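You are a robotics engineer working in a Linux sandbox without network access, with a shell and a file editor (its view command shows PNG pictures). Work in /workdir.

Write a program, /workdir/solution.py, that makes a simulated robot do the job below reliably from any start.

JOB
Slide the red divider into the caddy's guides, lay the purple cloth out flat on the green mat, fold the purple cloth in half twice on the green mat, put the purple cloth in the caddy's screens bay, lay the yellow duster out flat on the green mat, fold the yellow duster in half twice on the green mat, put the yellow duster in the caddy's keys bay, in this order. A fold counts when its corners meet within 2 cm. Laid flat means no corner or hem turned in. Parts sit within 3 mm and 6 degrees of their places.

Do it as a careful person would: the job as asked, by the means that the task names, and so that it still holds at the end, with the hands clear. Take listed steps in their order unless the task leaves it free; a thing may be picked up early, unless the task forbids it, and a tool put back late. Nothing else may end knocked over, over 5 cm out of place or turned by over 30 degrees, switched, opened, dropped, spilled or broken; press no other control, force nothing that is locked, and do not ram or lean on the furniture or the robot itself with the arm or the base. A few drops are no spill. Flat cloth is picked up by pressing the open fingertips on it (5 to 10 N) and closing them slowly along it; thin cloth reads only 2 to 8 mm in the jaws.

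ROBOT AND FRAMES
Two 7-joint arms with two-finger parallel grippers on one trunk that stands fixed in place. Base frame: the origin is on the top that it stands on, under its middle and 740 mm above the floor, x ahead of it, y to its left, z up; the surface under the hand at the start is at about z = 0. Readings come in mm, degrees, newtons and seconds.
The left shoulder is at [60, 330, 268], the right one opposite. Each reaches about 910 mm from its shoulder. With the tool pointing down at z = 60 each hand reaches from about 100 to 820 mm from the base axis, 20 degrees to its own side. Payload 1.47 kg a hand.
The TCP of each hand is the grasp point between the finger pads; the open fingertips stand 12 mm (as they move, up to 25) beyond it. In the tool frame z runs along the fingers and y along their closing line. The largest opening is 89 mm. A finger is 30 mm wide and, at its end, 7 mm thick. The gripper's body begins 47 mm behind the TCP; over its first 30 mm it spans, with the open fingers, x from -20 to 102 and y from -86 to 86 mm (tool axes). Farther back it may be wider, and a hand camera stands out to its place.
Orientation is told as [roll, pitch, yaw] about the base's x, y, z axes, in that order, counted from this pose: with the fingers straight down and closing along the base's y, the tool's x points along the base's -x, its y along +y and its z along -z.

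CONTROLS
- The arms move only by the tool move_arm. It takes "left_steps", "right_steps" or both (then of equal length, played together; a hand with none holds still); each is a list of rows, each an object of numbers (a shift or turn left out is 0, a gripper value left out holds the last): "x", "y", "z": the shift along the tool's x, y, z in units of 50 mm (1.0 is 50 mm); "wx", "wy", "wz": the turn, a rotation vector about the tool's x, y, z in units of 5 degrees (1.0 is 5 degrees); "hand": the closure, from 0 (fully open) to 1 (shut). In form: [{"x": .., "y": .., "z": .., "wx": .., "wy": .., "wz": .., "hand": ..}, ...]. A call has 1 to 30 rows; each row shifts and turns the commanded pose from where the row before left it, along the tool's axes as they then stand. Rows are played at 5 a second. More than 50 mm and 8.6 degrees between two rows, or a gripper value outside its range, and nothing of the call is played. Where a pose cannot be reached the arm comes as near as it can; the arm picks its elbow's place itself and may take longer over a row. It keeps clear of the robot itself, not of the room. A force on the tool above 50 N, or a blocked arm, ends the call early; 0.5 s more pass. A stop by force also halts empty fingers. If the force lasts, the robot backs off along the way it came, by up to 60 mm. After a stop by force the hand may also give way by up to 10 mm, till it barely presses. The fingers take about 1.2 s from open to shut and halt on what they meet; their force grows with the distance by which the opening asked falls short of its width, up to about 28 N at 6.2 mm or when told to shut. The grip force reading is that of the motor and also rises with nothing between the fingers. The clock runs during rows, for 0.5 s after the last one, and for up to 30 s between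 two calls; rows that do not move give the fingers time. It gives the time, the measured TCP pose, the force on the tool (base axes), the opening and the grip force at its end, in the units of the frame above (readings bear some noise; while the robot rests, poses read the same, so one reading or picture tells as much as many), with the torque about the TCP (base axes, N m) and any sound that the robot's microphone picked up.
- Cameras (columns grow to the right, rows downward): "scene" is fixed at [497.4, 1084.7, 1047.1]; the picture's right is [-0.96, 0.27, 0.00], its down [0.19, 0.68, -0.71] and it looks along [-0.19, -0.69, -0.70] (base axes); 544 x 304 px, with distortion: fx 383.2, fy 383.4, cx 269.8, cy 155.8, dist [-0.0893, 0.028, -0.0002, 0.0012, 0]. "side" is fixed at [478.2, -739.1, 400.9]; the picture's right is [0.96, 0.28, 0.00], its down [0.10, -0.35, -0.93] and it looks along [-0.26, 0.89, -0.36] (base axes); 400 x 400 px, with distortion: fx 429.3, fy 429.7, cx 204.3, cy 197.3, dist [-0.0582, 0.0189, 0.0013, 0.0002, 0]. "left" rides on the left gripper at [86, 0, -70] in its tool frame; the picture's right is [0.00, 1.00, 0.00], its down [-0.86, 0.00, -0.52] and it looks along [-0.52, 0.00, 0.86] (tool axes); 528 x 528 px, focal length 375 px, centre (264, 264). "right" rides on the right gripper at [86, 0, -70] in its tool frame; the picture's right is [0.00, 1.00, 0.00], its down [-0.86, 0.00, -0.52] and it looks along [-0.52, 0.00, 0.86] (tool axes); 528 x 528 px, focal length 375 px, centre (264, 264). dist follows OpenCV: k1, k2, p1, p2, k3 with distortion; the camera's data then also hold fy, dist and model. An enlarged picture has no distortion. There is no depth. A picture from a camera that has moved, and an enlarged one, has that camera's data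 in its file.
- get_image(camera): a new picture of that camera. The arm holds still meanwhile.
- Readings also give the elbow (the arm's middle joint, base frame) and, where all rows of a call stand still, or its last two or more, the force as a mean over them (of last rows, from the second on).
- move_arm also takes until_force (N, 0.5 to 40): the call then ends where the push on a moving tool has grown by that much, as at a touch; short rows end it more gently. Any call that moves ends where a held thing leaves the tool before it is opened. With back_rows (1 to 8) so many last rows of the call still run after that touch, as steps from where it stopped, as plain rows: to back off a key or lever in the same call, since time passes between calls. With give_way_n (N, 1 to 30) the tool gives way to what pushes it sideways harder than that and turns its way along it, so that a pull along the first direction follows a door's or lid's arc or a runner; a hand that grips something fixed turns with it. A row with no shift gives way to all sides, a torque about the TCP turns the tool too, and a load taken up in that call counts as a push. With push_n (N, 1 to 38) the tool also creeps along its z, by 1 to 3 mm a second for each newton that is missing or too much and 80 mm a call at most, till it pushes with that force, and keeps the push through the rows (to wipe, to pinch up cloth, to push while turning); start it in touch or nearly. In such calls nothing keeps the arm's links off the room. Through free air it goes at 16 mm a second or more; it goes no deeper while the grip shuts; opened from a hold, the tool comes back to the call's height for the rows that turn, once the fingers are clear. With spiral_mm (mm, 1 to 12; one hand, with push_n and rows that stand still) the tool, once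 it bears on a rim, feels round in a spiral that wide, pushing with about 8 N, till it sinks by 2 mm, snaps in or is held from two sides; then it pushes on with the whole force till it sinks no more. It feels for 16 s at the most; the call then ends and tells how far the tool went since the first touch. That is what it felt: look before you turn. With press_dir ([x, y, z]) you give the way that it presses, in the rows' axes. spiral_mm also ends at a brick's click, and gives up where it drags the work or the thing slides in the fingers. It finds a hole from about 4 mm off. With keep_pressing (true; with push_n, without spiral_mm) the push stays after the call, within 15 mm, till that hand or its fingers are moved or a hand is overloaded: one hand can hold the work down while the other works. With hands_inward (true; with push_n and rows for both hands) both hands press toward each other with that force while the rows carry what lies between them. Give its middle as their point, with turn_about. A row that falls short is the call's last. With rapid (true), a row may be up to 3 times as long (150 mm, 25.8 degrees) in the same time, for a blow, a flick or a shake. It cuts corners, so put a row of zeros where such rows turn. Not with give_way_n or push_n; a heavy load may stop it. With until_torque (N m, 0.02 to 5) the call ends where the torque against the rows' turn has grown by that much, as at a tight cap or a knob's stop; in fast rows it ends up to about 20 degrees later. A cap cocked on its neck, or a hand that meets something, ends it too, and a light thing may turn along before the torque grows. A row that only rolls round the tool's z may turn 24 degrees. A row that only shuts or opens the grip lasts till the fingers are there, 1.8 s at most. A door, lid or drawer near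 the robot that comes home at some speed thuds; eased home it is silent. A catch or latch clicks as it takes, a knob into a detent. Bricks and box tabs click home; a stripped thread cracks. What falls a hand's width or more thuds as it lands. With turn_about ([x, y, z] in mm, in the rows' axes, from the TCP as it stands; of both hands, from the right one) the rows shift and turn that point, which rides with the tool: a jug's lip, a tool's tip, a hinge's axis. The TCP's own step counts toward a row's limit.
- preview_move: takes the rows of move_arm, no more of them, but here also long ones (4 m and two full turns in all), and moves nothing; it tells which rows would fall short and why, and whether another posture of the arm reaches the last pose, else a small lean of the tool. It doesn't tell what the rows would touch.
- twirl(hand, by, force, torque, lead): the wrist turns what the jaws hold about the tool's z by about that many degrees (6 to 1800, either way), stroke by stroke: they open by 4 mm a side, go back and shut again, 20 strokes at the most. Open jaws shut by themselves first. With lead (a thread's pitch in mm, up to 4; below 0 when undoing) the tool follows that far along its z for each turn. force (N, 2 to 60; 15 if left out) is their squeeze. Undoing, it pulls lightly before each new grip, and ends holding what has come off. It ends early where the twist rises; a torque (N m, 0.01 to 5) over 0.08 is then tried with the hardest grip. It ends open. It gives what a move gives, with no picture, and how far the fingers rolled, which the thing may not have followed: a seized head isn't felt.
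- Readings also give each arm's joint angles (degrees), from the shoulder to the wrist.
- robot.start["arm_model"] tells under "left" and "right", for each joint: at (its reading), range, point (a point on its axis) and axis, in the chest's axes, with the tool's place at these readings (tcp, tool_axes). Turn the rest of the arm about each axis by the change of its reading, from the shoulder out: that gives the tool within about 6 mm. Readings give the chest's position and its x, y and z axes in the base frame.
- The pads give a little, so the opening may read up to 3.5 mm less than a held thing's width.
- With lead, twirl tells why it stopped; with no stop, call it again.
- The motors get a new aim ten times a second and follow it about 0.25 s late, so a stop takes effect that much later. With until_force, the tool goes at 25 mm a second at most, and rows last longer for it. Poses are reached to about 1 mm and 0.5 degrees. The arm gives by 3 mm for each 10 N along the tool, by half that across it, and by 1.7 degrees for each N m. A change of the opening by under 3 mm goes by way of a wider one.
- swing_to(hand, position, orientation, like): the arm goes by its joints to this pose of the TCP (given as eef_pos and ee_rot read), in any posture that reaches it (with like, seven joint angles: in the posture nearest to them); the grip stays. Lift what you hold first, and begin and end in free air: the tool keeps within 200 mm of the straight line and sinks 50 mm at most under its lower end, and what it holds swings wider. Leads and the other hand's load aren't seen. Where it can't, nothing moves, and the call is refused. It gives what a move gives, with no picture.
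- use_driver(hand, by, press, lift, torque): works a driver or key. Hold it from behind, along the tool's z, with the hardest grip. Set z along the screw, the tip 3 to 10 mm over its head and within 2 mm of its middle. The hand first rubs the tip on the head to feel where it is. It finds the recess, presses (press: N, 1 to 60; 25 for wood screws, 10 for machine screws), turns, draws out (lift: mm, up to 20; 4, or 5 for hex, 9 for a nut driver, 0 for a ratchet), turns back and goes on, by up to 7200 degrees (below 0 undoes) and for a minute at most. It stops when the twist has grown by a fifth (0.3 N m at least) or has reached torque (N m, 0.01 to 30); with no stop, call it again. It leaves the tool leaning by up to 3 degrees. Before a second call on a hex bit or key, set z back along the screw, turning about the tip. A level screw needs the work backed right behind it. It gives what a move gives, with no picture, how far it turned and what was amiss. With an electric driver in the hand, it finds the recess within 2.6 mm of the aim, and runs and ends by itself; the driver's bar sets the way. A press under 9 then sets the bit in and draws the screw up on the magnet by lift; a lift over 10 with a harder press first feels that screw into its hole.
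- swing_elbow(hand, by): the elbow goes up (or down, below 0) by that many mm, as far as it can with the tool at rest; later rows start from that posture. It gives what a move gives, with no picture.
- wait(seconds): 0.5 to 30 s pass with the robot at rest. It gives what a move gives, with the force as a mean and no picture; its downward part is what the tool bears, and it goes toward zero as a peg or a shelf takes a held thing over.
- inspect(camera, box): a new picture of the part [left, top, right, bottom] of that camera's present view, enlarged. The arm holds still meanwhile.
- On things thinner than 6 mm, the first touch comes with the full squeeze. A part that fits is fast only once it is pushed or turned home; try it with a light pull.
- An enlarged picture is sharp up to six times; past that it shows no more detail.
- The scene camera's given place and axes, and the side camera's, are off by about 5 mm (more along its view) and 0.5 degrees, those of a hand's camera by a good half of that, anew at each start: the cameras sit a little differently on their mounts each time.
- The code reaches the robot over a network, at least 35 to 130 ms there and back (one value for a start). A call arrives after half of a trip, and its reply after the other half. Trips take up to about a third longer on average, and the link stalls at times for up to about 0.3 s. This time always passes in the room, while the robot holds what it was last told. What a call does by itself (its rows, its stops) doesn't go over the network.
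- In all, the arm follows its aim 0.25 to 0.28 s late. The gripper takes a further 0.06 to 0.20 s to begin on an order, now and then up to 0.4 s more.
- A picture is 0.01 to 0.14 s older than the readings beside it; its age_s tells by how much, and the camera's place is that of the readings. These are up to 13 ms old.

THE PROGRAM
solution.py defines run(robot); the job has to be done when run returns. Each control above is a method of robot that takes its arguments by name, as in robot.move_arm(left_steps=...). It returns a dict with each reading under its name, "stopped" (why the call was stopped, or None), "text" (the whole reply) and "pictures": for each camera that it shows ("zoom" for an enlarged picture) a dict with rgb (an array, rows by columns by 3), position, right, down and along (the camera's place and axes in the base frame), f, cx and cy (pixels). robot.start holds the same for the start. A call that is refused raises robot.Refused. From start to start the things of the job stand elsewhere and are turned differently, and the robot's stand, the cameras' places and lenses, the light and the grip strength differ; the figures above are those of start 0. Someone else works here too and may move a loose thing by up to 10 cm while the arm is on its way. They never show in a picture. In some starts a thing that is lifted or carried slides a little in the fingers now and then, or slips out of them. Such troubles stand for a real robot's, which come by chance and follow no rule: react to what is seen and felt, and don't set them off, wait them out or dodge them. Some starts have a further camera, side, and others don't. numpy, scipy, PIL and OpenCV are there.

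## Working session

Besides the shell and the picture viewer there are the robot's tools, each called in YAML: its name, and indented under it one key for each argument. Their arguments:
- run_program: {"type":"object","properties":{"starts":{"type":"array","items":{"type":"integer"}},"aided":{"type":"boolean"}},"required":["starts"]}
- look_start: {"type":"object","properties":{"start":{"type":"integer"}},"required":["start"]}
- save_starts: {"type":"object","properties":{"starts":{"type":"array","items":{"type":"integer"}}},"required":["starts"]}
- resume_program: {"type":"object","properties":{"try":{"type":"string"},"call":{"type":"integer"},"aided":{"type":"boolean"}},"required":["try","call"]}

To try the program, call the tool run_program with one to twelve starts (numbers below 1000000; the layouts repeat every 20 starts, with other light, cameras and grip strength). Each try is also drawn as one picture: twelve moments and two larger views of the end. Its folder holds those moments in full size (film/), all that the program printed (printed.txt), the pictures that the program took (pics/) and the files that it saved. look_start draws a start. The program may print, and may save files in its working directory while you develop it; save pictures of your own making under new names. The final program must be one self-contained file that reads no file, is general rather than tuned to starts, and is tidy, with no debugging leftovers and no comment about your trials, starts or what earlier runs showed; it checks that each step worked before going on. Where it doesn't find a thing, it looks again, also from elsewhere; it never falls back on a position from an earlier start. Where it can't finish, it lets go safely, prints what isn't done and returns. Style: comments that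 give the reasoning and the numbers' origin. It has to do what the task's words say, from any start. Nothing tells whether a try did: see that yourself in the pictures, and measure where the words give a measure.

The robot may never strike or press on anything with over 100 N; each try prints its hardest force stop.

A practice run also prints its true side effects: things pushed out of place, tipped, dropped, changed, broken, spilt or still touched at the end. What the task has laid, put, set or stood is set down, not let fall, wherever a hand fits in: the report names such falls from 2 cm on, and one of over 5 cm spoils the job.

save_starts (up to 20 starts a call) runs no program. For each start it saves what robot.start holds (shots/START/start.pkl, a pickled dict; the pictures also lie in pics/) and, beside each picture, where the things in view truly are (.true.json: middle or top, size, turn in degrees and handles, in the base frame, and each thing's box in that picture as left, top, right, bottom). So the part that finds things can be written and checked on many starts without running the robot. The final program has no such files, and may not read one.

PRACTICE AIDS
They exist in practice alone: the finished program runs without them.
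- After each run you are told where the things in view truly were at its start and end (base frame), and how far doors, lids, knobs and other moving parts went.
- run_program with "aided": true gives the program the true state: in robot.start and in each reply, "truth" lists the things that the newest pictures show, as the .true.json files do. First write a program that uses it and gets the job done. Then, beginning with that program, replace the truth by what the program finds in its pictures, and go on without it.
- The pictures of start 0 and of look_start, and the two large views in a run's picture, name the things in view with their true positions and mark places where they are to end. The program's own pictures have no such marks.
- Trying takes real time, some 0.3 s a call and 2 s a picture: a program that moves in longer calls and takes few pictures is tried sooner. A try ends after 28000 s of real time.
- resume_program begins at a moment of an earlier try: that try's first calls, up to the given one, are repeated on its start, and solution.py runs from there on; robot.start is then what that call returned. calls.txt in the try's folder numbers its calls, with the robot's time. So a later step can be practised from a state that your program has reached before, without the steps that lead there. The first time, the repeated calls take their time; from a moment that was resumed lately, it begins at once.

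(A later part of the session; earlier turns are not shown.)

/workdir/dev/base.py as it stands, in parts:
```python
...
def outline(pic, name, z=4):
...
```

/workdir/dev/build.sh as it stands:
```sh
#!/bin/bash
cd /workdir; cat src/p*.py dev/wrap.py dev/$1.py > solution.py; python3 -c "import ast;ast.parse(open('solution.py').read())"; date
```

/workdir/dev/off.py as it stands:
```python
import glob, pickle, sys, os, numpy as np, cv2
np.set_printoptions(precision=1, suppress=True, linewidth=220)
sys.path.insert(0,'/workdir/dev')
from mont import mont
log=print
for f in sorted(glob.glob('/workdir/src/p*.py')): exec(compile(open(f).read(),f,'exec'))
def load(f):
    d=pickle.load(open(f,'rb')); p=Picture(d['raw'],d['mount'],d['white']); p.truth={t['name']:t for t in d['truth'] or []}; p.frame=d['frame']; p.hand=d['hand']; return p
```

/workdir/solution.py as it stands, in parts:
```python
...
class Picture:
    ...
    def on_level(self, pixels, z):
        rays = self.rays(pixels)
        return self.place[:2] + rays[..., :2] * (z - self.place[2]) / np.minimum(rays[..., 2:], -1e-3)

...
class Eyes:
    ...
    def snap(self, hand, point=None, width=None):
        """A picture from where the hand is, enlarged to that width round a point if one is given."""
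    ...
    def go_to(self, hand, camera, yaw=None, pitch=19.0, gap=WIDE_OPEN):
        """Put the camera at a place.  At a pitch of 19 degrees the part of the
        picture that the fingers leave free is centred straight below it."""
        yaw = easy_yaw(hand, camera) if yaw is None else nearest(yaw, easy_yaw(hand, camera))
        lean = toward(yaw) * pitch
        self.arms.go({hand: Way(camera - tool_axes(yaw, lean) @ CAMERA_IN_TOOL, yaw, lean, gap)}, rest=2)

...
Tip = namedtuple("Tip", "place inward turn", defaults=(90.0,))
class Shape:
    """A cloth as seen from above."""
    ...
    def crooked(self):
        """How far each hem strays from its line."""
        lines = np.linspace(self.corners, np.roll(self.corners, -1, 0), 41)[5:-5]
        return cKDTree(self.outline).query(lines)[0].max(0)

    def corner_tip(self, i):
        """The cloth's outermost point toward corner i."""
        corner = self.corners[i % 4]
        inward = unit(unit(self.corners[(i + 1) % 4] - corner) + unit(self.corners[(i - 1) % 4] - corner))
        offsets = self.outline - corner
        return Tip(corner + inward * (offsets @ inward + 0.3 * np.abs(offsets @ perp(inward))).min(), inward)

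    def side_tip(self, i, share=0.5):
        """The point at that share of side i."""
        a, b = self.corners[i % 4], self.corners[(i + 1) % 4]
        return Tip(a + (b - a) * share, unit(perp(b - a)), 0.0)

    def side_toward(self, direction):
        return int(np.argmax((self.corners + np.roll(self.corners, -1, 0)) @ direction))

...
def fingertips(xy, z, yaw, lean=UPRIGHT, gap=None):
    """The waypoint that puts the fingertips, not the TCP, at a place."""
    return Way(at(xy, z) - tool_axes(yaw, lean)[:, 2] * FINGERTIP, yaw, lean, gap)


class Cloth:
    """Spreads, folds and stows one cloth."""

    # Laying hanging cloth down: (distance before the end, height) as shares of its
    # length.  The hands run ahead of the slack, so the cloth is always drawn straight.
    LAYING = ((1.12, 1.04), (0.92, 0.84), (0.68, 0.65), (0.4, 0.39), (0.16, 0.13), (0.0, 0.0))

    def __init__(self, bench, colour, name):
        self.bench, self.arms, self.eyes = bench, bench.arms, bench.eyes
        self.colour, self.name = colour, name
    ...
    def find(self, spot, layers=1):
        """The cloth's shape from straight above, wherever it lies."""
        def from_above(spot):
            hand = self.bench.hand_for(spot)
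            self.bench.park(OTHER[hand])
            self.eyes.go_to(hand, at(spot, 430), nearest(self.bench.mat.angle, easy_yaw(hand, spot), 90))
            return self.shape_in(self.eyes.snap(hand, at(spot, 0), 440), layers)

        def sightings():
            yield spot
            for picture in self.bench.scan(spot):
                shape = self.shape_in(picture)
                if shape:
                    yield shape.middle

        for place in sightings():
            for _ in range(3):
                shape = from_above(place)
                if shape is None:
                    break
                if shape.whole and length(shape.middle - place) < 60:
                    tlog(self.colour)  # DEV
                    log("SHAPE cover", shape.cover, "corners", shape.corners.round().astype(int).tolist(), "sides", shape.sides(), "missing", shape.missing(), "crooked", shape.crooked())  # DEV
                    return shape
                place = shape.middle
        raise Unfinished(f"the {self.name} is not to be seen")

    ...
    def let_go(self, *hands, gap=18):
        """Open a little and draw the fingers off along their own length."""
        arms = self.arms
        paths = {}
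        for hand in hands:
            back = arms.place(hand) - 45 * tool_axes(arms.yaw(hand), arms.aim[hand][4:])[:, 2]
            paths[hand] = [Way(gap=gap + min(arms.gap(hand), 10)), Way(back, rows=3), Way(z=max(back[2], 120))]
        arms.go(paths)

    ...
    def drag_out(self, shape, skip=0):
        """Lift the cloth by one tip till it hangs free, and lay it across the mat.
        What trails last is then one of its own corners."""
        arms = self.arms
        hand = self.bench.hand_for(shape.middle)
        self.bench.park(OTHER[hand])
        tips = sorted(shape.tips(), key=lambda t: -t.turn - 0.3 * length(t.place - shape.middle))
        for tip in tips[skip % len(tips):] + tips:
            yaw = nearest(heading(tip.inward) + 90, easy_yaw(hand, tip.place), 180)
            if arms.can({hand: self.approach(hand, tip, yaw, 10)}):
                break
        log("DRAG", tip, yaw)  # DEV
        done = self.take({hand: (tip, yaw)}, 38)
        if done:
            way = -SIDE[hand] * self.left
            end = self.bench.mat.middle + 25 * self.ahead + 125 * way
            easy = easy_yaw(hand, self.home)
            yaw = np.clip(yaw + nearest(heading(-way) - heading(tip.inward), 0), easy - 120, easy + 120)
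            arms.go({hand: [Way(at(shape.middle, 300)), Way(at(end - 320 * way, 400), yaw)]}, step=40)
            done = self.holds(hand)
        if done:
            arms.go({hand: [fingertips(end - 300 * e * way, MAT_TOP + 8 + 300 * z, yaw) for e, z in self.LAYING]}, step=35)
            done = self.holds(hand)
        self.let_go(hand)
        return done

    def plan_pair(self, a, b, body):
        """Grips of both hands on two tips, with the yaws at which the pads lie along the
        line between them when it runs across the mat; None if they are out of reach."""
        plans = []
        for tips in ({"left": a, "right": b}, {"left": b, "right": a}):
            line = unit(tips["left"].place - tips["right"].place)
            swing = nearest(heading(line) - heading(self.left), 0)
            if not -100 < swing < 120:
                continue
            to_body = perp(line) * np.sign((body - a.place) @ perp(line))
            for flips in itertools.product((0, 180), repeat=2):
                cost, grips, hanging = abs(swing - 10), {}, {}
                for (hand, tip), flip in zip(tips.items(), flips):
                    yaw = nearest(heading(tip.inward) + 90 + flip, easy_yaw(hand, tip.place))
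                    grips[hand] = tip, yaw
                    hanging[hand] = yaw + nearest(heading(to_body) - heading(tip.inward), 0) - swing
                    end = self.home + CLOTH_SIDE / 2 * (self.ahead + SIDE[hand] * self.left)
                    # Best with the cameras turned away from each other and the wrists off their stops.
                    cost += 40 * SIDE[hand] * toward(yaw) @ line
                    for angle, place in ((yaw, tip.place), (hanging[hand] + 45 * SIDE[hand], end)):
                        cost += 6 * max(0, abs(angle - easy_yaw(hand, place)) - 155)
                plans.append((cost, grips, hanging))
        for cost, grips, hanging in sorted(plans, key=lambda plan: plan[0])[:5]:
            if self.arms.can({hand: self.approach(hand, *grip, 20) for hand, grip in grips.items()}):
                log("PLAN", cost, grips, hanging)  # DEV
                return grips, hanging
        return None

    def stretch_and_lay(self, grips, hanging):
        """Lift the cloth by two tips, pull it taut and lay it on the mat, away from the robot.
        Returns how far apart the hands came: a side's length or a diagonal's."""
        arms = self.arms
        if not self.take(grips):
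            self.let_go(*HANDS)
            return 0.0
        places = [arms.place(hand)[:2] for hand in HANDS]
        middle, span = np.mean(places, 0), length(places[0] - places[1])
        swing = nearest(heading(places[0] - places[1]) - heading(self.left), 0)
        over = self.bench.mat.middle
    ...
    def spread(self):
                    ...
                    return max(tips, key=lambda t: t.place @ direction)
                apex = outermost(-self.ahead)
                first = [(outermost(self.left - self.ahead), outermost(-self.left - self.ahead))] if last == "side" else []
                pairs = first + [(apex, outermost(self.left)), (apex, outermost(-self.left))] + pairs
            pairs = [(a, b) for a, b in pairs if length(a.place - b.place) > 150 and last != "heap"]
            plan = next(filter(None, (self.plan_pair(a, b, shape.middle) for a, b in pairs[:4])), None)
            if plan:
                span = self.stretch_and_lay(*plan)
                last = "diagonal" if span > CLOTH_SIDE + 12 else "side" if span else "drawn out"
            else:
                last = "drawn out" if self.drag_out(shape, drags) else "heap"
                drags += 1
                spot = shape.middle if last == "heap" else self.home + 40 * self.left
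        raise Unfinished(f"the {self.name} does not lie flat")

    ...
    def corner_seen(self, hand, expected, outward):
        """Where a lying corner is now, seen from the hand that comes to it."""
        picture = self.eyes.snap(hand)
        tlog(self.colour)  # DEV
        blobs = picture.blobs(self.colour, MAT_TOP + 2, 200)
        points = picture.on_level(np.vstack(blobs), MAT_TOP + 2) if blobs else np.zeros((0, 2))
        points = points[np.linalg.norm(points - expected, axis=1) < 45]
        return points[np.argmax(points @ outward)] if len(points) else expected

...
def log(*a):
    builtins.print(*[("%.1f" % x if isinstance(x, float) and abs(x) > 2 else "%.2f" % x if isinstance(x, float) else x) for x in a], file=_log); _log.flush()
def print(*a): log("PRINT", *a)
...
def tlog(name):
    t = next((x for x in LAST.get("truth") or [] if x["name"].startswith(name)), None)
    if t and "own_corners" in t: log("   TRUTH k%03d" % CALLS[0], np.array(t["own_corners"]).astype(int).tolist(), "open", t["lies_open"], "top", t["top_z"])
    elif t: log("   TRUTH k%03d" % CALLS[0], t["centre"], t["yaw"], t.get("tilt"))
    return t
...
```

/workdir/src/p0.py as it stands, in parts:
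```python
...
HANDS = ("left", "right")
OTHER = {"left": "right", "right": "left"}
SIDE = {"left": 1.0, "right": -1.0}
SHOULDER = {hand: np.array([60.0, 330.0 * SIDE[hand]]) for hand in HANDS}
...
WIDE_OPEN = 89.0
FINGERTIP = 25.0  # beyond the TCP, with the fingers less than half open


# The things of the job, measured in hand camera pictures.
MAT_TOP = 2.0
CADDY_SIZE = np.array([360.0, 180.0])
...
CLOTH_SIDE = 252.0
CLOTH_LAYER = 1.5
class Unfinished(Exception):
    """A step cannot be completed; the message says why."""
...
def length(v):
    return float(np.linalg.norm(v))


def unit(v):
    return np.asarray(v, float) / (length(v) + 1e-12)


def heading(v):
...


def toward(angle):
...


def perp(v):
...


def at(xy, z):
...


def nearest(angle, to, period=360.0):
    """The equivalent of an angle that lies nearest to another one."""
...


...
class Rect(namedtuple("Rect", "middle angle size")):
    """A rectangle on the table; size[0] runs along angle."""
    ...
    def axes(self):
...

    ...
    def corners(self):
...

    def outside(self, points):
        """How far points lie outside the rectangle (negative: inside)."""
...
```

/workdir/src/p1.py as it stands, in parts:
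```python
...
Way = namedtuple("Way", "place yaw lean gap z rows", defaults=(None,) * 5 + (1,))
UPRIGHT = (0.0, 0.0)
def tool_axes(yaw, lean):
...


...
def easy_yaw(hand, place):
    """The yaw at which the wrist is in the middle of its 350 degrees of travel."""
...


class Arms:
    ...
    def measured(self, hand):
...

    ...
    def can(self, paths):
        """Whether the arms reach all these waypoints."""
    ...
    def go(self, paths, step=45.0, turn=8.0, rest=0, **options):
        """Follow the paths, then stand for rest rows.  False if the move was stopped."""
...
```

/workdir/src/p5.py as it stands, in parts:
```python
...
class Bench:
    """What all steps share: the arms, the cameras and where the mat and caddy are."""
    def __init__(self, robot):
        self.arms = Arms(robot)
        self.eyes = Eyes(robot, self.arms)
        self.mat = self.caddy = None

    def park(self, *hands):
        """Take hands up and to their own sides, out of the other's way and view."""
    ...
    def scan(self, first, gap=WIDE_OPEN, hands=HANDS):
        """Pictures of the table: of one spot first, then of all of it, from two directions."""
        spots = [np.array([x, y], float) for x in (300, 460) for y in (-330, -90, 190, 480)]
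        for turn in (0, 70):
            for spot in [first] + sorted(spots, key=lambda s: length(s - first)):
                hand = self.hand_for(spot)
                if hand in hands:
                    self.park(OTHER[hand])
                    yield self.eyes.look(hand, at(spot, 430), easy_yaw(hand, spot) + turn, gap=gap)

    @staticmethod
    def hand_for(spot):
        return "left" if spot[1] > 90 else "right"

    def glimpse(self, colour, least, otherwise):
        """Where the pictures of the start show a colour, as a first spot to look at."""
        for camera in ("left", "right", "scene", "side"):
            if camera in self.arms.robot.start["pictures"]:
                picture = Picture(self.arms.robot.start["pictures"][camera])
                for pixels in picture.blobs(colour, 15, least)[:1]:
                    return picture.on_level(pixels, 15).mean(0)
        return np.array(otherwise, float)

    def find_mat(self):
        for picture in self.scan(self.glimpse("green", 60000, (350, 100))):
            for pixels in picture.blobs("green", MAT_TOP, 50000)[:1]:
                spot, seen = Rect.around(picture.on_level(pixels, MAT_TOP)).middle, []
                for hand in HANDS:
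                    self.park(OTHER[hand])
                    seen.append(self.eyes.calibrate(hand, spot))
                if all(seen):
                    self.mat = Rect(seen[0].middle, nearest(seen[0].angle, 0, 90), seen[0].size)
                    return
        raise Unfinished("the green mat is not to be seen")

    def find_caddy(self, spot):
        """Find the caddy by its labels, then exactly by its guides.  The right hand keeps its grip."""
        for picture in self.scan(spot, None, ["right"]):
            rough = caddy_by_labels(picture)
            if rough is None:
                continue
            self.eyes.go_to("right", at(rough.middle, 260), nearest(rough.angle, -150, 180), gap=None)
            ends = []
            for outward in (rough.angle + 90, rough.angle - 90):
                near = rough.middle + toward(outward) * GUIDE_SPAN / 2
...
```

```bash
cd /workdir && mkdir -p old && cp -r src old/src1 && cat > src/p6.py <<'E'
# ------------------------------------------------------------------- a cloth

OPT = dict(lean=35.0, bite=16.0, heap=24.0, bite2=24.0, bite4=26.0, rank=0, tilt=1.5, iron_tilt=1.5, iron_n=5, flap=0.7, flap2=0.5)  # DEV


def fingertips(xy, z, yaw, lean=UPRIGHT, gap=None, rows=1):
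    """The waypoint that puts the fingertips, not the TCP, at a place."""
    return Way(at(xy, z) - tool_axes(yaw, lean)[:, 2] * FINGERTIP, yaw, lean, gap, None, rows)


def jaws_along(direction, near):
    """The yaw, near another, at which the fingers close along a direction."""
    return nearest(heading(direction) + 90, near, 180)


class Cloth:
    """Spreads, folds and stows one cloth."""

    # Laying hanging cloth down: (distance before the end, height) as shares of its
    # length.  The hands run ahead of the slack, so the cloth is always drawn straight.
    LAYING = ((1.12, 1.04), (0.92, 0.84), (0.68, 0.65), (0.4, 0.39), (0.16, 0.13), (0.0, 0.0))

    def __init__(self, bench, colour, name):
        self.bench, self.arms, self.eyes = bench, bench.arms, bench.eyes
        self.colour, self.name = colour, name
        self.ahead, self.left = bench.mat.axes
        self.home = bench.mat.middle + 18 * self.ahead
        self.bite = {}

    # Seeing

    def shape_in(self, picture, layers=1):
        z = MAT_TOP + 1 + CLOTH_LAYER * layers
        blobs = picture.blobs(self.colour, z, 4000)
        return Shape(picture, blobs[0], z) if blobs else None

    def find(self, spot, layers=1):
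        """The cloth's shape from straight above, wherever it lies."""
        def from_above(spot):
            hand = self.bench.hand_for(spot)
            self.eyes.go_to(hand, at(spot, 430), nearest(self.bench.mat.angle, easy_yaw(hand, spot), 90))
            return self.shape_in(self.eyes.snap(hand, at(spot, 0), 440), layers)

        def sightings():
            yield spot
            for picture in self.bench.scan(spot):
                shape = self.shape_in(picture)
                if shape:
                    yield shape.middle

        for place in sightings():
            for _ in range(3):
                shape = from_above(place)
                if shape is None:
                    break
                if shape.whole and length(shape.middle - place) < 80:
                    tlog(self.colour)  # DEV
                    log("SHAPE k%03d cover" % CALLS[0], shape.cover, "corners", shape.corners.round().astype(int).tolist(), "sides", shape.sides(), "missing", shape.missing(), "crooked", shape.crooked())  # DEV
                    return shape
                place = shape.middle
        raise Unfinished(f"the {self.name} is not to be seen")

    # Working with the fingertips

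    def approach(self, hand, spot, yaw, lean, gap):
        """The way to a spot on the table, ending just over it."""
        height = max(self.arms.place(hand)[2] - FINGERTIP, 75)
        return [Way(z=height + FINGERTIP), fingertips(spot, min(height, 110), yaw, lean, gap),
                fingertips(spot, 18, yaw, lean, gap, 3)]

    def stroke(self, strokes, force):
        """Press the fingertips on the cloth and change their gap.  strokes maps a hand to
        (pin, outward, yaw, tilt, gaps): the inner finger stays at pin and holds the cloth,
        the outer one moves.  tilt lowers the outer finger by that angle."""
        arms = self.arms
        if not arms.go({hand: self.approach(hand, pin + out * gaps[0] / 2, yaw, out * tilt, gaps[0])
                        for hand, (pin, out, yaw, tilt, gaps) in strokes.items()}, rest=1):
            return
        arms.go({hand: Way(z=FINGERTIP + 7, rows=3) for hand in strokes})
        # Steps of under 3 mm would make the fingers open first.
        arms.go({hand: [Way(rows=6)] + [Way(arms.place(hand)[:2] + out * (gap - gaps[0]) / 2, gap=gap)
                                        for gap in np.linspace(*gaps, int(np.ptp(gaps) / 4) + 1)[1:]]
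                 for hand, (_, out, _, _, gaps) in strokes.items()}, push_n=force)

    def holds(self, *hands):
        """One layer reads 1.2 mm or more, empty jaws 0.5 mm or less, the caddy's wall over 12."""
        return all(0.7 < self.arms.gap(hand) < 12 for hand in hands)

    def take(self, grips, bite):
        """Pinch up tips; grips maps a hand to (tip, yaw).  The outer finger rides on the mat
        and pushes the edge, with all its layers, into a loop between the pads.  The cloth
        keeps the creases of that, so the bite is no deeper than it need be."""
        arms = self.arms
        for depth in (bite, bite + 8):
            self.stroke({hand: (tip.place + tip.inward * depth, -tip.inward, yaw, OPT["tilt"], (depth + 8, 0))
                         for hand, (tip, yaw) in grips.items()}, 9)
            arms.go({hand: Way(z=arms.place(hand)[2] + 7, gap=0) for hand in grips}, rest=1)
            self.bite.update(dict.fromkeys(grips, depth))
            log("TAKE", depth, {h: arms.gap(h) for h in grips})  # DEV
            grips = {hand: grip for hand, grip in grips.items() if not self.holds(hand)}
            if not grips:
                return True
            self.let_go(*grips)
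        return False

    def let_go(self, *hands):
        """Open a little and draw the fingers off along their own length."""
        arms = self.arms
        paths = {}
        for hand in hands:
            back = arms.place(hand) - 45 * tool_axes(arms.yaw(hand), arms.aim[hand][4:])[:, 2]
            paths[hand] = [Way(gap=arms.gap(hand) + 12), Way(back, rows=3), Way(z=max(back[2], 110))]
        arms.go(paths)

    def iron(self, shape, i):
        """Stroke a corner that stands up or has curled over outward, till it lies flat."""
        corner, inward = shape.corners[i], shape.corner_tip(i).inward
        hand = self.bench.hand_for(corner)
        # A corner that is turned right over has its tip twice as far in as its crease.
        reach = np.clip(2 * shape.missing()[i] + 16, 40, 64)
        yaw = jaws_along(inward, easy_yaw(hand, corner))
        log("IRON", i, corner, reach)  # DEV
        self.stroke({hand: (corner + inward * reach, -inward, yaw, -OPT["iron_tilt"], (4, reach))}, OPT["iron_n"])
        self.arms.go({hand: Way(z=100)})

    def shift(self, shape, by):
        """Slide the spread cloth.  It is drawn by its leading part, since pushing would crumple it."""
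        spot = shape.middle + 0.3 * CLOTH_SIDE * unit(by)
        hand = self.bench.hand_for(spot)
        log("SHIFT", by)  # DEV
        self.arms.go({hand: self.approach(hand, spot, jaws_along(perp(by), easy_yaw(hand, spot)), UPRIGHT, 50)})
        self.arms.go({hand: [Way(rows=8), Way(spot + by)]}, step=6, push_n=4)
        self.arms.go({hand: Way(z=100)})
        return self.find(shape.middle + by)

    def within_reach(self, shape):
        """Slide the spread cloth ahead if the left hand cannot get at one of its corners."""
        lack = NEAREST_REACH + 4 - np.linalg.norm(shape.corners - SHOULDER["left"], axis=1).min()
        return self.shift(shape, (lack + 6) * self.ahead) if lack > 0 else shape

    # Spreading

    def drag_out(self, shape, skip):
        """Lift the cloth by one tip till it hangs free, and lay it across the mat.
        What trails last is then one of its own corners."""
        arms = self.arms
        hand = self.bench.hand_for(shape.middle)
        tips = sorted(shape.tips(), key=lambda t: -t.turn - 0.3 * length(t.place - shape.middle))
        tips = [t for t in tips if self.bench.free(t.place) and self.bench.reaches(hand, t.place)]
        tip = tips[skip % len(tips)] if tips else self.bench.free_spot(shape)
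        yaw = jaws_along(tip.inward, easy_yaw(hand, tip.place))
        log("DRAG", tip, yaw)  # DEV
        done = self.take({hand: (tip, yaw)}, OPT["heap"])
        if done:
            way = -SIDE[hand] * self.left
            end = self.home + 125 * way
            easy = easy_yaw(hand, self.home)
            yaw = np.clip(yaw + nearest(heading(-way) - heading(tip.inward), 0), easy - 120, easy + 120)
            arms.go({hand: [Way(z=100), Way(at(shape.middle, 330)), Way(at(end - 320 * way, 420), yaw, UPRIGHT)]}, step=40)
            done = self.holds(hand)
        if done:
            arms.go({hand: [fingertips(end - 300 * e * way, MAT_TOP + 8 + 300 * z, yaw) for e, z in self.LAYING]}, step=35)
            done = self.holds(hand)
        self.let_go(hand)
        return done

    def plan_pair(self, a, b, body):
        """Grips of both hands on two tips, with the yaws at which the pads lie along the
        line between them when it runs across the mat; None if they are out of reach."""
        plans = []
        for tips in ({"left": a, "right": b}, {"left": b, "right": a}):
            line = unit(tips["left"].place - tips["right"].place)
            swing = nearest(heading(line) - heading(self.left), 0)
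            if not -100 < swing < 120:
                continue
            to_body = perp(line) * np.sign((body - a.place) @ perp(line))
            for flips in itertools.product((0, 180), repeat=2):
                cost, grips, hanging = abs(swing - 10), {}, {}
                for (hand, tip), flip in zip(tips.items(), flips):
                    yaw = nearest(heading(tip.inward) + 90 + flip, easy_yaw(hand, tip.place))
                    grips[hand] = tip, yaw
                    hanging[hand] = yaw + nearest(heading(to_body) - heading(tip.inward), 0) - swing
                    end = self.home + CLOTH_SIDE / 2 * (self.ahead + SIDE[hand] * self.left)
                    # Best with the cameras turned away from each other and the wrists off their stops.
                    cost += 40 * SIDE[hand] * toward(yaw) @ line
                    for angle, place in ((yaw, tip.place), (hanging[hand] + 45 * SIDE[hand], end)):
                        cost += 6 * max(0, abs(angle - easy_yaw(hand, place)) - 155)
                plans.append((cost, grips, hanging))
        for cost, grips, hanging in sorted(plans, key=lambda plan: plan[0])[:5]:
            if self.arms.can({hand: self.approach(hand, tip.place + 4 * tip.inward, yaw, UPRIGHT, 24)
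                              for hand, (tip, yaw) in grips.items()}):
                log("PLAN", cost, {h: (g[0].place, round(g[1])) for h, g in grips.items()}, hanging)  # DEV
                return grips, hanging
        return None

    def stretch_and_lay(self, grips, hanging):
        """Lift the cloth by two tips, pull it taut and lay it on the mat, away from the robot.
        Returns how far apart the hands came: a side's length or a diagonal's."""
        arms = self.arms
        if not self.take(grips, OPT["bite"]):
            self.let_go(*HANDS)
            return 0.0
        places = [arms.place(hand)[:2] for hand in HANDS]
        middle, slack = np.mean(places, 0), length(places[0] - places[1]) - 15
        swing = nearest(heading(places[0] - places[1]) - heading(self.left), 0)
        over = self.bench.mat.middle
        arms.go({hand: [Way(at(middle + (over - middle) * f + SIDE[hand] * slack / 2 * toward(heading(self.left) + swing * (1 - f)),
                               100 + 220 * min(1, 1.5 * f)), yaw + (hanging[hand] - yaw) * f, UPRIGHT)
                        for f in np.linspace(0, 1, 5)] for hand, (_, yaw) in grips.items()}, step=40, rest=1)
        if self.holds(*HANDS):
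            arms.go({hand: Way(over + SIDE[hand] * 175 * self.left) for hand in HANDS}, step=3, until_force=2)
        span = length(arms.place("left") - arms.place("right")) - 5
        log("SPAN", span, arms.gap("left"), arms.gap("right"))  # DEV
        by_side = span < CLOTH_SIDE + 12
        drop = CLOTH_SIDE - 10 if by_side else 0.73 * CLOTH_SIDE
        end = self.home + (CLOTH_SIDE / 2 - 9) * self.ahead if by_side else over + 125 * self.ahead + 12 * self.left
        span = min(span, 305)  # keeps the ends of a diagonal on the mat
        paths = {}
        for hand in HANDS:
            out = unit(self.ahead + SIDE[hand] * self.left)
            paths[hand] = [fingertips(end - drop * e * self.ahead + SIDE[hand] * span / 2 * self.left, MAT_TOP + 9 + drop * z,
                                      hanging[hand] + 45 * SIDE[hand] * f,
                                      out * OPT["lean"] * f * by_side + 12 * (1 - f) * self.ahead)
                           for e, z in self.LAYING for f in [max(0, 1 - e / 0.92)]]
        self.lower(paths)
        both = self.holds(*HANDS)
        self.let_go(*HANDS)
        return span * both

    def lower(self, paths, step=30):
        """Follow paths that end on the table.  If the cloth leaves one hand, which stops
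        the move, the other still sets it down."""
        if not self.arms.go(paths, step=step):
            self.arms.go({hand: path[-1] for hand, path in paths.items()}, step=5, until_force=8)

    def flat(self, shape, tolerance):
        return (shape.sides().min() > CLOTH_SIDE - tolerance and shape.missing().max() < tolerance
                and shape.crooked().max() < 0.8 * tolerance)

    def spread(self, spot):
        last, drags = "heap", OPT["rank"]
        for attempt in range(14):
            shape = self.find(spot)
            spot = self.home
            tolerance = 9 + 0.6 * max(0, attempt - 6)
            if shape.cover > 0.85 and self.bench.mat.outside(shape.outline).max() > -4:
                shape = self.shift(shape, self.home - shape.middle)
            if self.flat(shape, tolerance):
                log("FLAT")  # DEV
                return shape
            missing = shape.missing()
            if last != "ironed" and shape.cover > 0.9 and tolerance < missing.max() < 32:
                for i in np.flatnonzero(missing > 6):
                    self.iron(shape, i)
                last = "ironed"
                continue
            if shape.cover > 0.7:
                shape = self.within_reach(shape)
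            tips = shape.tips()
            pairs = sorted(itertools.combinations(tips, 2), key=lambda p: -length(p[0].place - p[1].place))
            if shape.cover > 0.8:
                missing = shape.missing()
                sides = [shape.side_toward(way) for way in (-self.ahead, -self.left, self.ahead)]
                sides.sort(key=lambda i: max(14, missing[i], missing[(i + 1) % 4]))
                pairs = [(shape.corner_tip(i), shape.corner_tip(i + 1)) for i in sides]
            elif last in ("diagonal", "side"):
                def outermost(direction):
                    return max(tips, key=lambda t: t.place @ direction)
                apex = outermost(-self.ahead)
                first = [(outermost(self.left - self.ahead), outermost(-self.left - self.ahead))] if last == "side" else []
                pairs = first + [(apex, outermost(self.left)), (apex, outermost(-self.left))] + pairs
            pairs = [(a, b) for a, b in pairs if length(a.place - b.place) > 150 and last != "heap"
                     and self.bench.free(a.place) and self.bench.free(b.place)]
            plan = next(filter(None, (self.plan_pair(a, b, shape.middle) for a, b in pairs[:4])), None)
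            if plan:
                span = self.stretch_and_lay(*plan)
                last = "diagonal" if span > CLOTH_SIDE + 12 else "side" if span else "drawn out"
            else:
                last = "drawn out" if self.drag_out(shape, drags) else "heap"
                drags += 1
                spot = shape.middle if last == "heap" else self.home + 30 * self.left
        raise Unfinished(f"the {self.name} does not lie flat")

    # Folding

    def corner_seen(self, hand, goal):
        """Where a lying corner is now, seen from the hand that comes to it."""
        picture = self.eyes.snap(hand)
        tlog(self.colour)  # DEV
        blobs = picture.blobs(self.colour, MAT_TOP + 2, 200)
        points = picture.on_level(np.vstack(blobs), MAT_TOP + 2) if blobs else np.zeros((0, 2))
        points = points[np.linalg.norm(points - goal.place, axis=1) < 45]
        log("GOAL", hand, goal.place, points[np.argmin(points @ goal.inward)] if len(points) else None)  # DEV
        return goal._replace(place=points[np.argmin(points @ goal.inward)]) if len(points) else goal

    def fold(self, shape, way, bite, flap, back=0.0):
        """Carry two corners in that direction over to the other two, after drawing the cloth
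        back a little.  Returns whether both hands kept their hold."""
        arms = self.arms
        side = shape.side_toward(-way)
        pairs = sorted(((side, side - 1), (side + 1, side + 2)),
                       key=lambda pair: length(shape.corner_tip(pair[0]).place - SHOULDER["left"]))
        grips, goals, ends = {}, {}, {}
        for hand, pair in zip(HANDS, pairs):
            tip, goal = map(shape.corner_tip, pair)
            # The cameras go on the outer sides: there they see the corners and keep clear of each other.
            inner = perp(way) * np.sign(tip.inward @ perp(way))
            middle = nearest(heading(inner), easy_yaw(hand, goal.place))
            easy = easy_yaw(hand, goal.place)
            grips[hand] = tip, jaws_along(tip.inward, middle)
            ends[hand] = np.clip(jaws_along(goal.inward, middle), easy - 160, easy + 160)
            goals[hand] = goal._replace(place=goal.place - back * way)
        if not self.take(grips, bite):
            self.let_go(*HANDS)
            return False
        starts = {hand: arms.place(hand)[:2] - back * way for hand in HANDS}
        width = length(goals["left"].place - grips["left"][0].place + back * way)

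        def arc(hand, shares):
            goal, yaw = goals[hand], grips[hand][1]
            end = goal.place + goal.inward * flap * self.bite[hand]
            # Leaning ahead keeps the wrist off the arm's foot; leaning outward lays the corner flat.
            leans = 10 * self.ahead * (back > 0), -goal.inward * self.lay_lean[hand]
            return [fingertips(starts[hand] + (end - starts[hand]) * f,
                               MAT_TOP + np.interp(f, (0, 0.25, 0.5, 0.75, 1), (8, 62, 92, 62, 10)),
                               yaw + (ends[hand] - yaw) * f,
                               leans[0] * max(0, 1 - 2 * f) + leans[1] * max(0, 2 * f - 1)) for f in shares]

        for self.lay_lean in ({"left": a, "right": OPT["lean"]} for a in (OPT["lean"], 20, 10, 0)):
            if arms.can({hand: arc(hand, (0, 0.25, 0.5, 0.75, 1)) for hand in HANDS}):
                break
        log("LEAN", self.lay_lean)  # DEV
        arms.go({hand: arc(hand, (0,)) for hand in HANDS}, step=10)
        arms.go({hand: arc(hand, (0.25, 0.5, 0.75)) for hand in HANDS}, step=22, rest=1)
        goals = {hand: self.corner_seen(hand, goal) for hand, goal in goals.items()}
        self.lower({hand: arc(hand, (1,)) for hand in HANDS}, 15)
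        held = self.holds(*HANDS)
        self.let_go(*HANDS)
        return held

    # Stowing

    def stow(self, shape, bay):
        """Take the packet by its thick fold, where no layer can fall open, and draw it into
        the bay over the rim, which makes all its layers trail the same way."""
        arms, hand = self.arms, "right"
        self.bench.park("left")
        tip = shape.side_tip(shape.side_toward(self.left))
        caddy = self.bench.caddy
        # From the outer end of the caddy the camera has the divider in view.
        yaw = nearest(jaws_along(tip.inward, heading(-bay * caddy.axes[0])), easy_yaw(hand, shape.middle))
        if self.take({hand: (tip, yaw)}, OPT["bite4"]):
            middle = caddy.middle + bay * CADDY_SIZE[0] / 4 * caddy.axes[0]
            way = toward(nearest(caddy.angle + 90, heading(-tip.inward), 180))
            start = arms.place(hand)[:2]
            arms.go({hand: [fingertips(start + tip.inward * s, z, yaw) for s, z in ((10, 50), (45, 95), (80, 170))]}, step=20)
            self.eyes.snap(hand); tlog(self.colour)  # DEV
            yaw = jaws_along(way, yaw)
            arms.go({hand: fingertips(middle - way * 115, 170, yaw)}, step=30, rest=2)
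            self.eyes.snap(hand); tlog(self.colour)  # DEV
            for part in (((-112, 130), (-60, 95)), ((-20, 60), (20, 42)), ((46, 14),)):
                arms.go({hand: [fingertips(middle + way * s, z, yaw) for s, z in part]}, step=12)
                self.eyes.snap(hand); tlog(self.colour)  # DEV
        self.let_go(hand)


E
python3 - <<'E'
s=open('/workdir/src/p0.py').read()
s=s.replace('''half open

''','''half open
NEAREST_REACH = 178.0  # nearer to the shoulder, an upright hand's wrist meets the arm
''')
open('/workdir/src/p0.py','w').write(s)
s=open('/workdir/src/p1.py').read()
s=s.rstrip('\n')+'''

    def settle(self, hand, spot, yaw):
        """Stand a hand upright over a spot more exactly than one move does (1 mm, 0.5
        degrees), by adding to its aim what it is seen to lack."""
        for _ in range(5):
            seen = self.measured(hand)
            if length(seen[:2] - spot) < 0.35 and length(seen[3:] - (yaw, 0, 0)) < 0.25:
                return
            self.aim[hand] = seen
            self.go({hand: Way(spot, yaw, UPRIGHT)}, step=10, rest=1)


'''
open('/workdir/src/p1.py','w').write(s)
s=open('/workdir/src/p5.py').read()
s=s.replace('self.mat = self.caddy = None','self.mat = self.caddy = self.stand = None')
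s=s.replace('''                hand = self.hand_for(spot)
                if hand in hands:
''','''                hand = "left" if spot[1] > 90 else "right"
                if hand in hands:
''')
s=s.replace('''    @staticmethod
    def hand_for(spot):
        return "left" if spot[1] > 90 else "right"
''','''    @staticmethod
    def reaches(hand, spot):
        return NEAREST_REACH < length(spot - SHOULDER[hand]) < 770

    def hand_for(self, spot):
        """The hand to work at a spot, with the other one parked."""
        hand = "left" if spot[1] > 0 and self.reaches("left", spot) or not self.reaches("right", spot) else "right"
        self.park(OTHER[hand])
        return hand

    def room(self, spots):
        """How far spots are from the caddy's walls, the divider and the divider's stand."""
        walls = self.caddy.outside(spots)
        divider = self.caddy._replace(size=CADDY_SIZE * (0, 1)).outside(spots)
        return np.min([np.abs(walls), divider, self.stand.outside(spots)], 0)

    def free(self, spot):
        return self.room(spot) > 28

    def free_spot(self, shape):
        """Where to take a cloth whose edges are all too near to something."""
        spots = (shape.middle + np.linspace(0, 0.8, 5)[:, None, None] * (shape.outline[::10] - shape.middle)).reshape(-1, 2)
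        spot = spots[np.argmax(self.room(spots))]
        if self.room(spot) < 40:
            raise Unfinished("there is no room for the fingers at the cloth")
        return Tip(spot + 8 * self.mat.axes[1], -self.mat.axes[1])
''')
open('/workdir/src/p5.py','w').write(s)
E
cat > dev/res.py <<'E'
def resumed(robot, run, k):
    d = {}
    import glob
    B = Bench(robot); B.mat = Rect(np.array([320., 190]), 0., np.array([336., 336]))
    B.caddy = Rect(np.array([330., -165]), 0., CADDY_SIZE); B.stand = Rect(np.array([270., -27]), 0., np.array([120., 44]))
    for h in HANDS: B.eyes.mount[h] = np.array(MOUNT[h])
    return B
E
cat > dev/mkres.sh <<'E'
#!/bin/bash
# mkres.sh RUN body.py  -> solution.py with that run's calibration
cd /workdir
python3 - $1 > dev/dr.py <<'P'
import sys,re
t=open('/workdir/runs/'+sys.argv[1]+'/log.txt').read()
print("MOUNT =",{h:eval(l)[:6] for h,l in re.findall(r"CALIB (\w+) (\[.*?\])",t)})
P
cat dev/res.py dev/$2.py >> dev/dr.py; dev/build.sh dr
E
chmod +x dev/mkres.sh
cat > dev/d4.py <<'E'
def dev_run(robot):
    B = resumed(robot, 0, 0)
    C = Cloth(B, "yellow", "yellow")
    s = C.spread(C.home)
    s = C.within_reach(s)
    C.fold(s, C.ahead, OPT["bite"], OPT["flap"], max(0, (s.middle - B.mat.middle) @ C.ahead - 12)); log("FOLD1")
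    s = C.find(C.home + [50, 0], 2)
    i = s.side_toward(C.ahead)
    for k in (i, (i + 1) % 4): C.iron(s, k)
    s = C.find(C.home + [50, 0], 2)
    C.fold(s, -C.left, OPT["bite2"], OPT["flap2"]); log("FOLD2")
    s = C.find(C.home + [50, -60], 4)
    C.iron(s, s.side_toward(C.ahead))
    s = C.find(C.home + [50, -60], 4)
    C.stow(s, 1); log("STOWED")
    C.find(B.caddy.middle + [90, 0], 4)
E
dev/mkres.sh 013_start18 d4
```

```text
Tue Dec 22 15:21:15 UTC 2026
```

resume_program:
  try: "013_start18"
  call: 127
  aided: true

```text
start 18: the program ran to its end; ended at 445 s after 105 calls; force stops 0; side effects: none; picture: runs/019_start18/film.png
truly, at the start (base frame, mm): red divider middle [259.0, -27.0, 34.0], turned 0.0 degrees; purple cloth middle [249.0, 497.0, 20.0], its own corners [[263.0, 506.0, 1.0], [242.0, 410.0, 1.0], [243.0, 420.0, 2.0], [193.0, 580.0, 1.0]], 21% lying open; green mat top [320.0, 190.0, 2.0], turned 90.0 degrees; caddy's screens bay top [240.0, -165.0, 4.0], turned -90.0 degrees; yellow duster middle [456.0, 494.0, 20.0], its own corners [[497.0, 484.0, 1.0], [463.0, 382.0, 1.0], [393.0, 466.0, 38.0], [493.0, 584.0, 1.0]], 28% lying open; caddy's keys bay top [420.0, -165.0, 4.0], turned -90.0 degrees; divider stand middle [259.0, -27.0, 11.0], turned 0.0 degrees; cleaning caddy middle [330.0, -165.0, 23.0], turned -90.0 degrees
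truly, at the end (base frame, mm): red divider middle [331.0, -165.0, 33.0], turned 90.0 degrees; purple cloth middle [249.0, 497.0, 20.0], its own corners [[263.0, 506.0, 1.0], [242.0, 410.0, 1.0], [243.0, 420.0, 2.0], [193.0, 580.0, 1.0]], 21% lying open; green mat top [320.0, 190.0, 2.0], turned 90.0 degrees; caddy's screens bay top [240.0, -165.0, 4.0], turned -90.0 degrees; yellow duster middle [408.0, -186.0, 17.0], its own corners [[415.0, -200.0, 5.0], [387.0, -92.0, 19.0], [429.0, -206.0, 37.0], [400.0, -145.0, 5.0]], 26% lying open; caddy's keys bay top [420.0, -165.0, 4.0], turned -90.0 degrees; cleaning caddy middle [330.0, -165.0, 23.0], turned -90.0 degrees; divider stand middle [259.0, -27.0, 11.0], turned 0.0 degrees; lead plug middle [260.0, -408.0, 7.0], turned 0.0 degrees; lead plug middle [296.0, -428.0, 7.0], turned 0.0 degrees; lead plug middle [188.0, -398.0, 7.0], turned 0.0 degrees
```

```bash
cd /workdir; grep -v "mv#" runs/019_start18/log.txt | cut -c1-200; python3 dev/stages.py 1.0 4 runs/019_start18
```

```text
   TRUTH k004 [[259, 319, 3], [486, 299, 14], [506, 68, 3], [280, 103, 27]] open 0.93 top 27.0
SHAPE k004 cover 0.97 corners [[263, 318], [256, 72], [509, 65], [502, 326]] sides [246.8 252.9 261.1 238.9] missing [ 1.2 23.5  7.  18.1] crooked [2.4 4.4 2.  5.2]
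SHIFT [-44.9  -5.5]
   TRUTH k009 [[238, 319, 3], [468, 293, 14], [491, 71, 4], [258, 106, 21]] open 0.95 top 21.0
SHAPE k009 cover 0.97 corners [[486, 319], [231, 316], [239, 70], [493, 68]] sides [255.1 245.4 254.  250.5] missing [19.2  7.  20.5  5.7] crooked [5.3 3.9 5.9 1.1]
IRON 0 [486.  318.6] 54.4
IRON 1 [230.9 315.5] 40.0
IRON 2 [239.3  70.2] 57.0
   TRUTH k025 [[238, 320, 3], [485, 311, 17], [491, 70, 4], [239, 69, 17]] open 0.98 top 17.0
SHAPE k025 cover 1.01 corners [[487, 320], [236, 318], [238, 64], [493, 70]] sides [251.2 254.2 255.1 249.9] missing [2.  3.6 1.7 3.4] crooked [1.7 2.  1.8 4.3]
SHIFT [-25.2  -3. ]
   TRUTH k030 [[230, 318, 3], [477, 309, 17], [484, 71, 5], [233, 67, 17]] open 0.98 top 17.0
SHAPE k030 cover 1.01 corners [[479, 318], [225, 316], [230, 63], [487, 71]] sides [254.2 253.1 257.3 247.3] missing [2.4 5.  2.1 3.2] crooked [1.  2.7 2.2 4.2]
FLAT
SHIFT [22.3  0. ]
   TRUTH k035 [[235, 316, 3], [480, 312, 17], [490, 68, 4], [240, 68, 16]] open 0.98 top 17.0
SHAPE k035 cover 1.00 corners [[486, 320], [233, 314], [237, 65], [495, 68]] sides [252.8 248.4 257.5 251.8] missing [4.8 3.  0.8 5.1] crooked [1.2 1.7 2.2 1. ]
TAKE 16.0 {'left': 0.0, 'right': 1.6}
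TAKE 24.0 {'left': 1.8}
LEAN {'left': 35.0, 'right': 35.0}
   TRUTH k048 [[388, 308, 71], [453, 312, 17], [461, 66, 5], [394, 78, 64]] open 0.55 top 74.0
GOAL left [452.1 316.2] [454.1 312.2]
   TRUTH k049 [[387, 308, 71], [453, 312, 17], [461, 66, 5], [394, 78, 64]] open 0.55 top 74.0
GOAL right [460.8  71.8] [460.7  74.2]
FOLD1
   TRUTH k054 [[453, 315, 15], [454, 313, 16], [462, 66, 4], [454, 77, 10]] open 0.50 top 16.0
SHAPE k054 cover 0.51 corners [[331, 317], [338, 60], [464, 67], [458, 321]] sides [256.7 126.5 253.8 126.8] missing [2.1 2.8 3.1 4.1] crooked [0.8 2.  1.2 1.8]
IRON 2 [464.5  66.8] 40.0
IRON 3 [457.8 320.5] 40.0
   TRUTH k064 [[457, 320, 11], [458, 318, 10], [462, 66, 3], [464, 68, 10]] open 0.50 top 16.0
SHAPE k064 cover 0.51 corners [[331, 317], [338, 61], [465, 67], [458, 322]] sides [255.6 126.3 254.7 126.9] missing [1.9 2.5 1.  0.3] crooked [0.8 2.5 1.4 1.9]
TAKE 24.0 {'left': 2.3, 'right': 1.4}
   preview 5 left hand would fall short: row 1, 2, 3, 4 (row 1: the arm would meet the other arm; short by 4.0 mm and 7.0 degrees; no clear posture reaches the last pose from here; it does with the to
   preview 5 left hand would fall short: row 1, 2, 3, 4 (row 1: the arm would meet the other arm; short by 4.0 mm and 7.0 degrees; no clear posture reaches the last pose from here)
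   preview 5 left hand would fall short: row 1, 2, 3, 4 (row 1: the arm would meet the other arm; short by 4.0 mm and 7.0 degrees; another posture of the arm reaches the last pose)
   preview 5 left hand would fall short: row 1, 2, 3, 4 (row 1: the arm would meet the other arm; short by 4.0 mm and 7.0 degrees; no clear posture reaches the last pose from here)
LEAN {'left': 0, 'right': 35.0}
   TRUTH k075 [[450, 276, 33], [449, 312, 16], [462, 66, 3], [473, 75, 10]] open 0.48 top 33.0
GOAL left [340.   63.1] None
   TRUTH k076 [[450, 276, 33], [449, 312, 16], [462, 66, 3], [473, 75, 10]] open 0.48 top 33.0
GOAL right [463.8  67.7] None
FOLD2
   TRUTH k081 [[433, 131, 26], [368, 155, 17], [462, 66, 4], [477, 47, 9]] open 0.22 top 51.0
SHAPE k081 cover 0.22 corners [[459, 161], [354, 157], [337, 41], [480, 45]] sides [105.6 116.8 142.8 117.5] missing [11.7  7.2 16.1  4.7] crooked [5.3 3.3 1.6 6.9]
IRON 3 [480.  45.] 40.0
   TRUTH k087 [[439, 132, 27], [368, 155, 17], [462, 66, 3], [477, 46, 9]] open 0.22 top 53.0
SHAPE k087 cover 0.22 corners [[459, 162], [354, 157], [338, 41], [481, 43]] sides [105.7 116.6 143.  120.6] missing [11.9  7.5 16.1  6. ] crooked [5.3 4.3 1.7 6. ]
TAKE 26.0 {'right': 2.4}
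   TRUTH k094 [[452, 7, 3], [385, 58, 186], [473, 24, 90], [472, 39, 9]] open 0.16 top 186.0
   TRUTH k096 [[414, -204, 5], [396, -277, 185], [450, -331, 87], [399, -145, 5]] open 0.24 top 185.0
   TRUTH k098 [[414, -203, 5], [392, -219, 113], [413, -283, 22], [397, -147, 5]] open 0.22 top 113.0
   TRUTH k100 [[414, -203, 5], [392, -138, 60], [419, -239, 36], [397, -148, 5]] open 0.21 top 60.0
   TRUTH k102 [[415, -200, 5], [391, -112, 33], [429, -205, 35], [399, -145, 5]] open 0.25 top 60.0
STOWED
   TRUTH k105 [[415, -200, 5], [387, -92, 19], [429, -206, 37], [400, -145, 5]] open 0.26 top 61.0
SHAPE k105 cover 0.27 corners [[361, -83], [329, -240], [468, -269], [501, -113]] sides [160.2 142.3 160.2 142.3] missing [12.9  7.3 36.1 42.5] crooked [ 5.8 30.8 33.2 27.6]
END real 928.6
```

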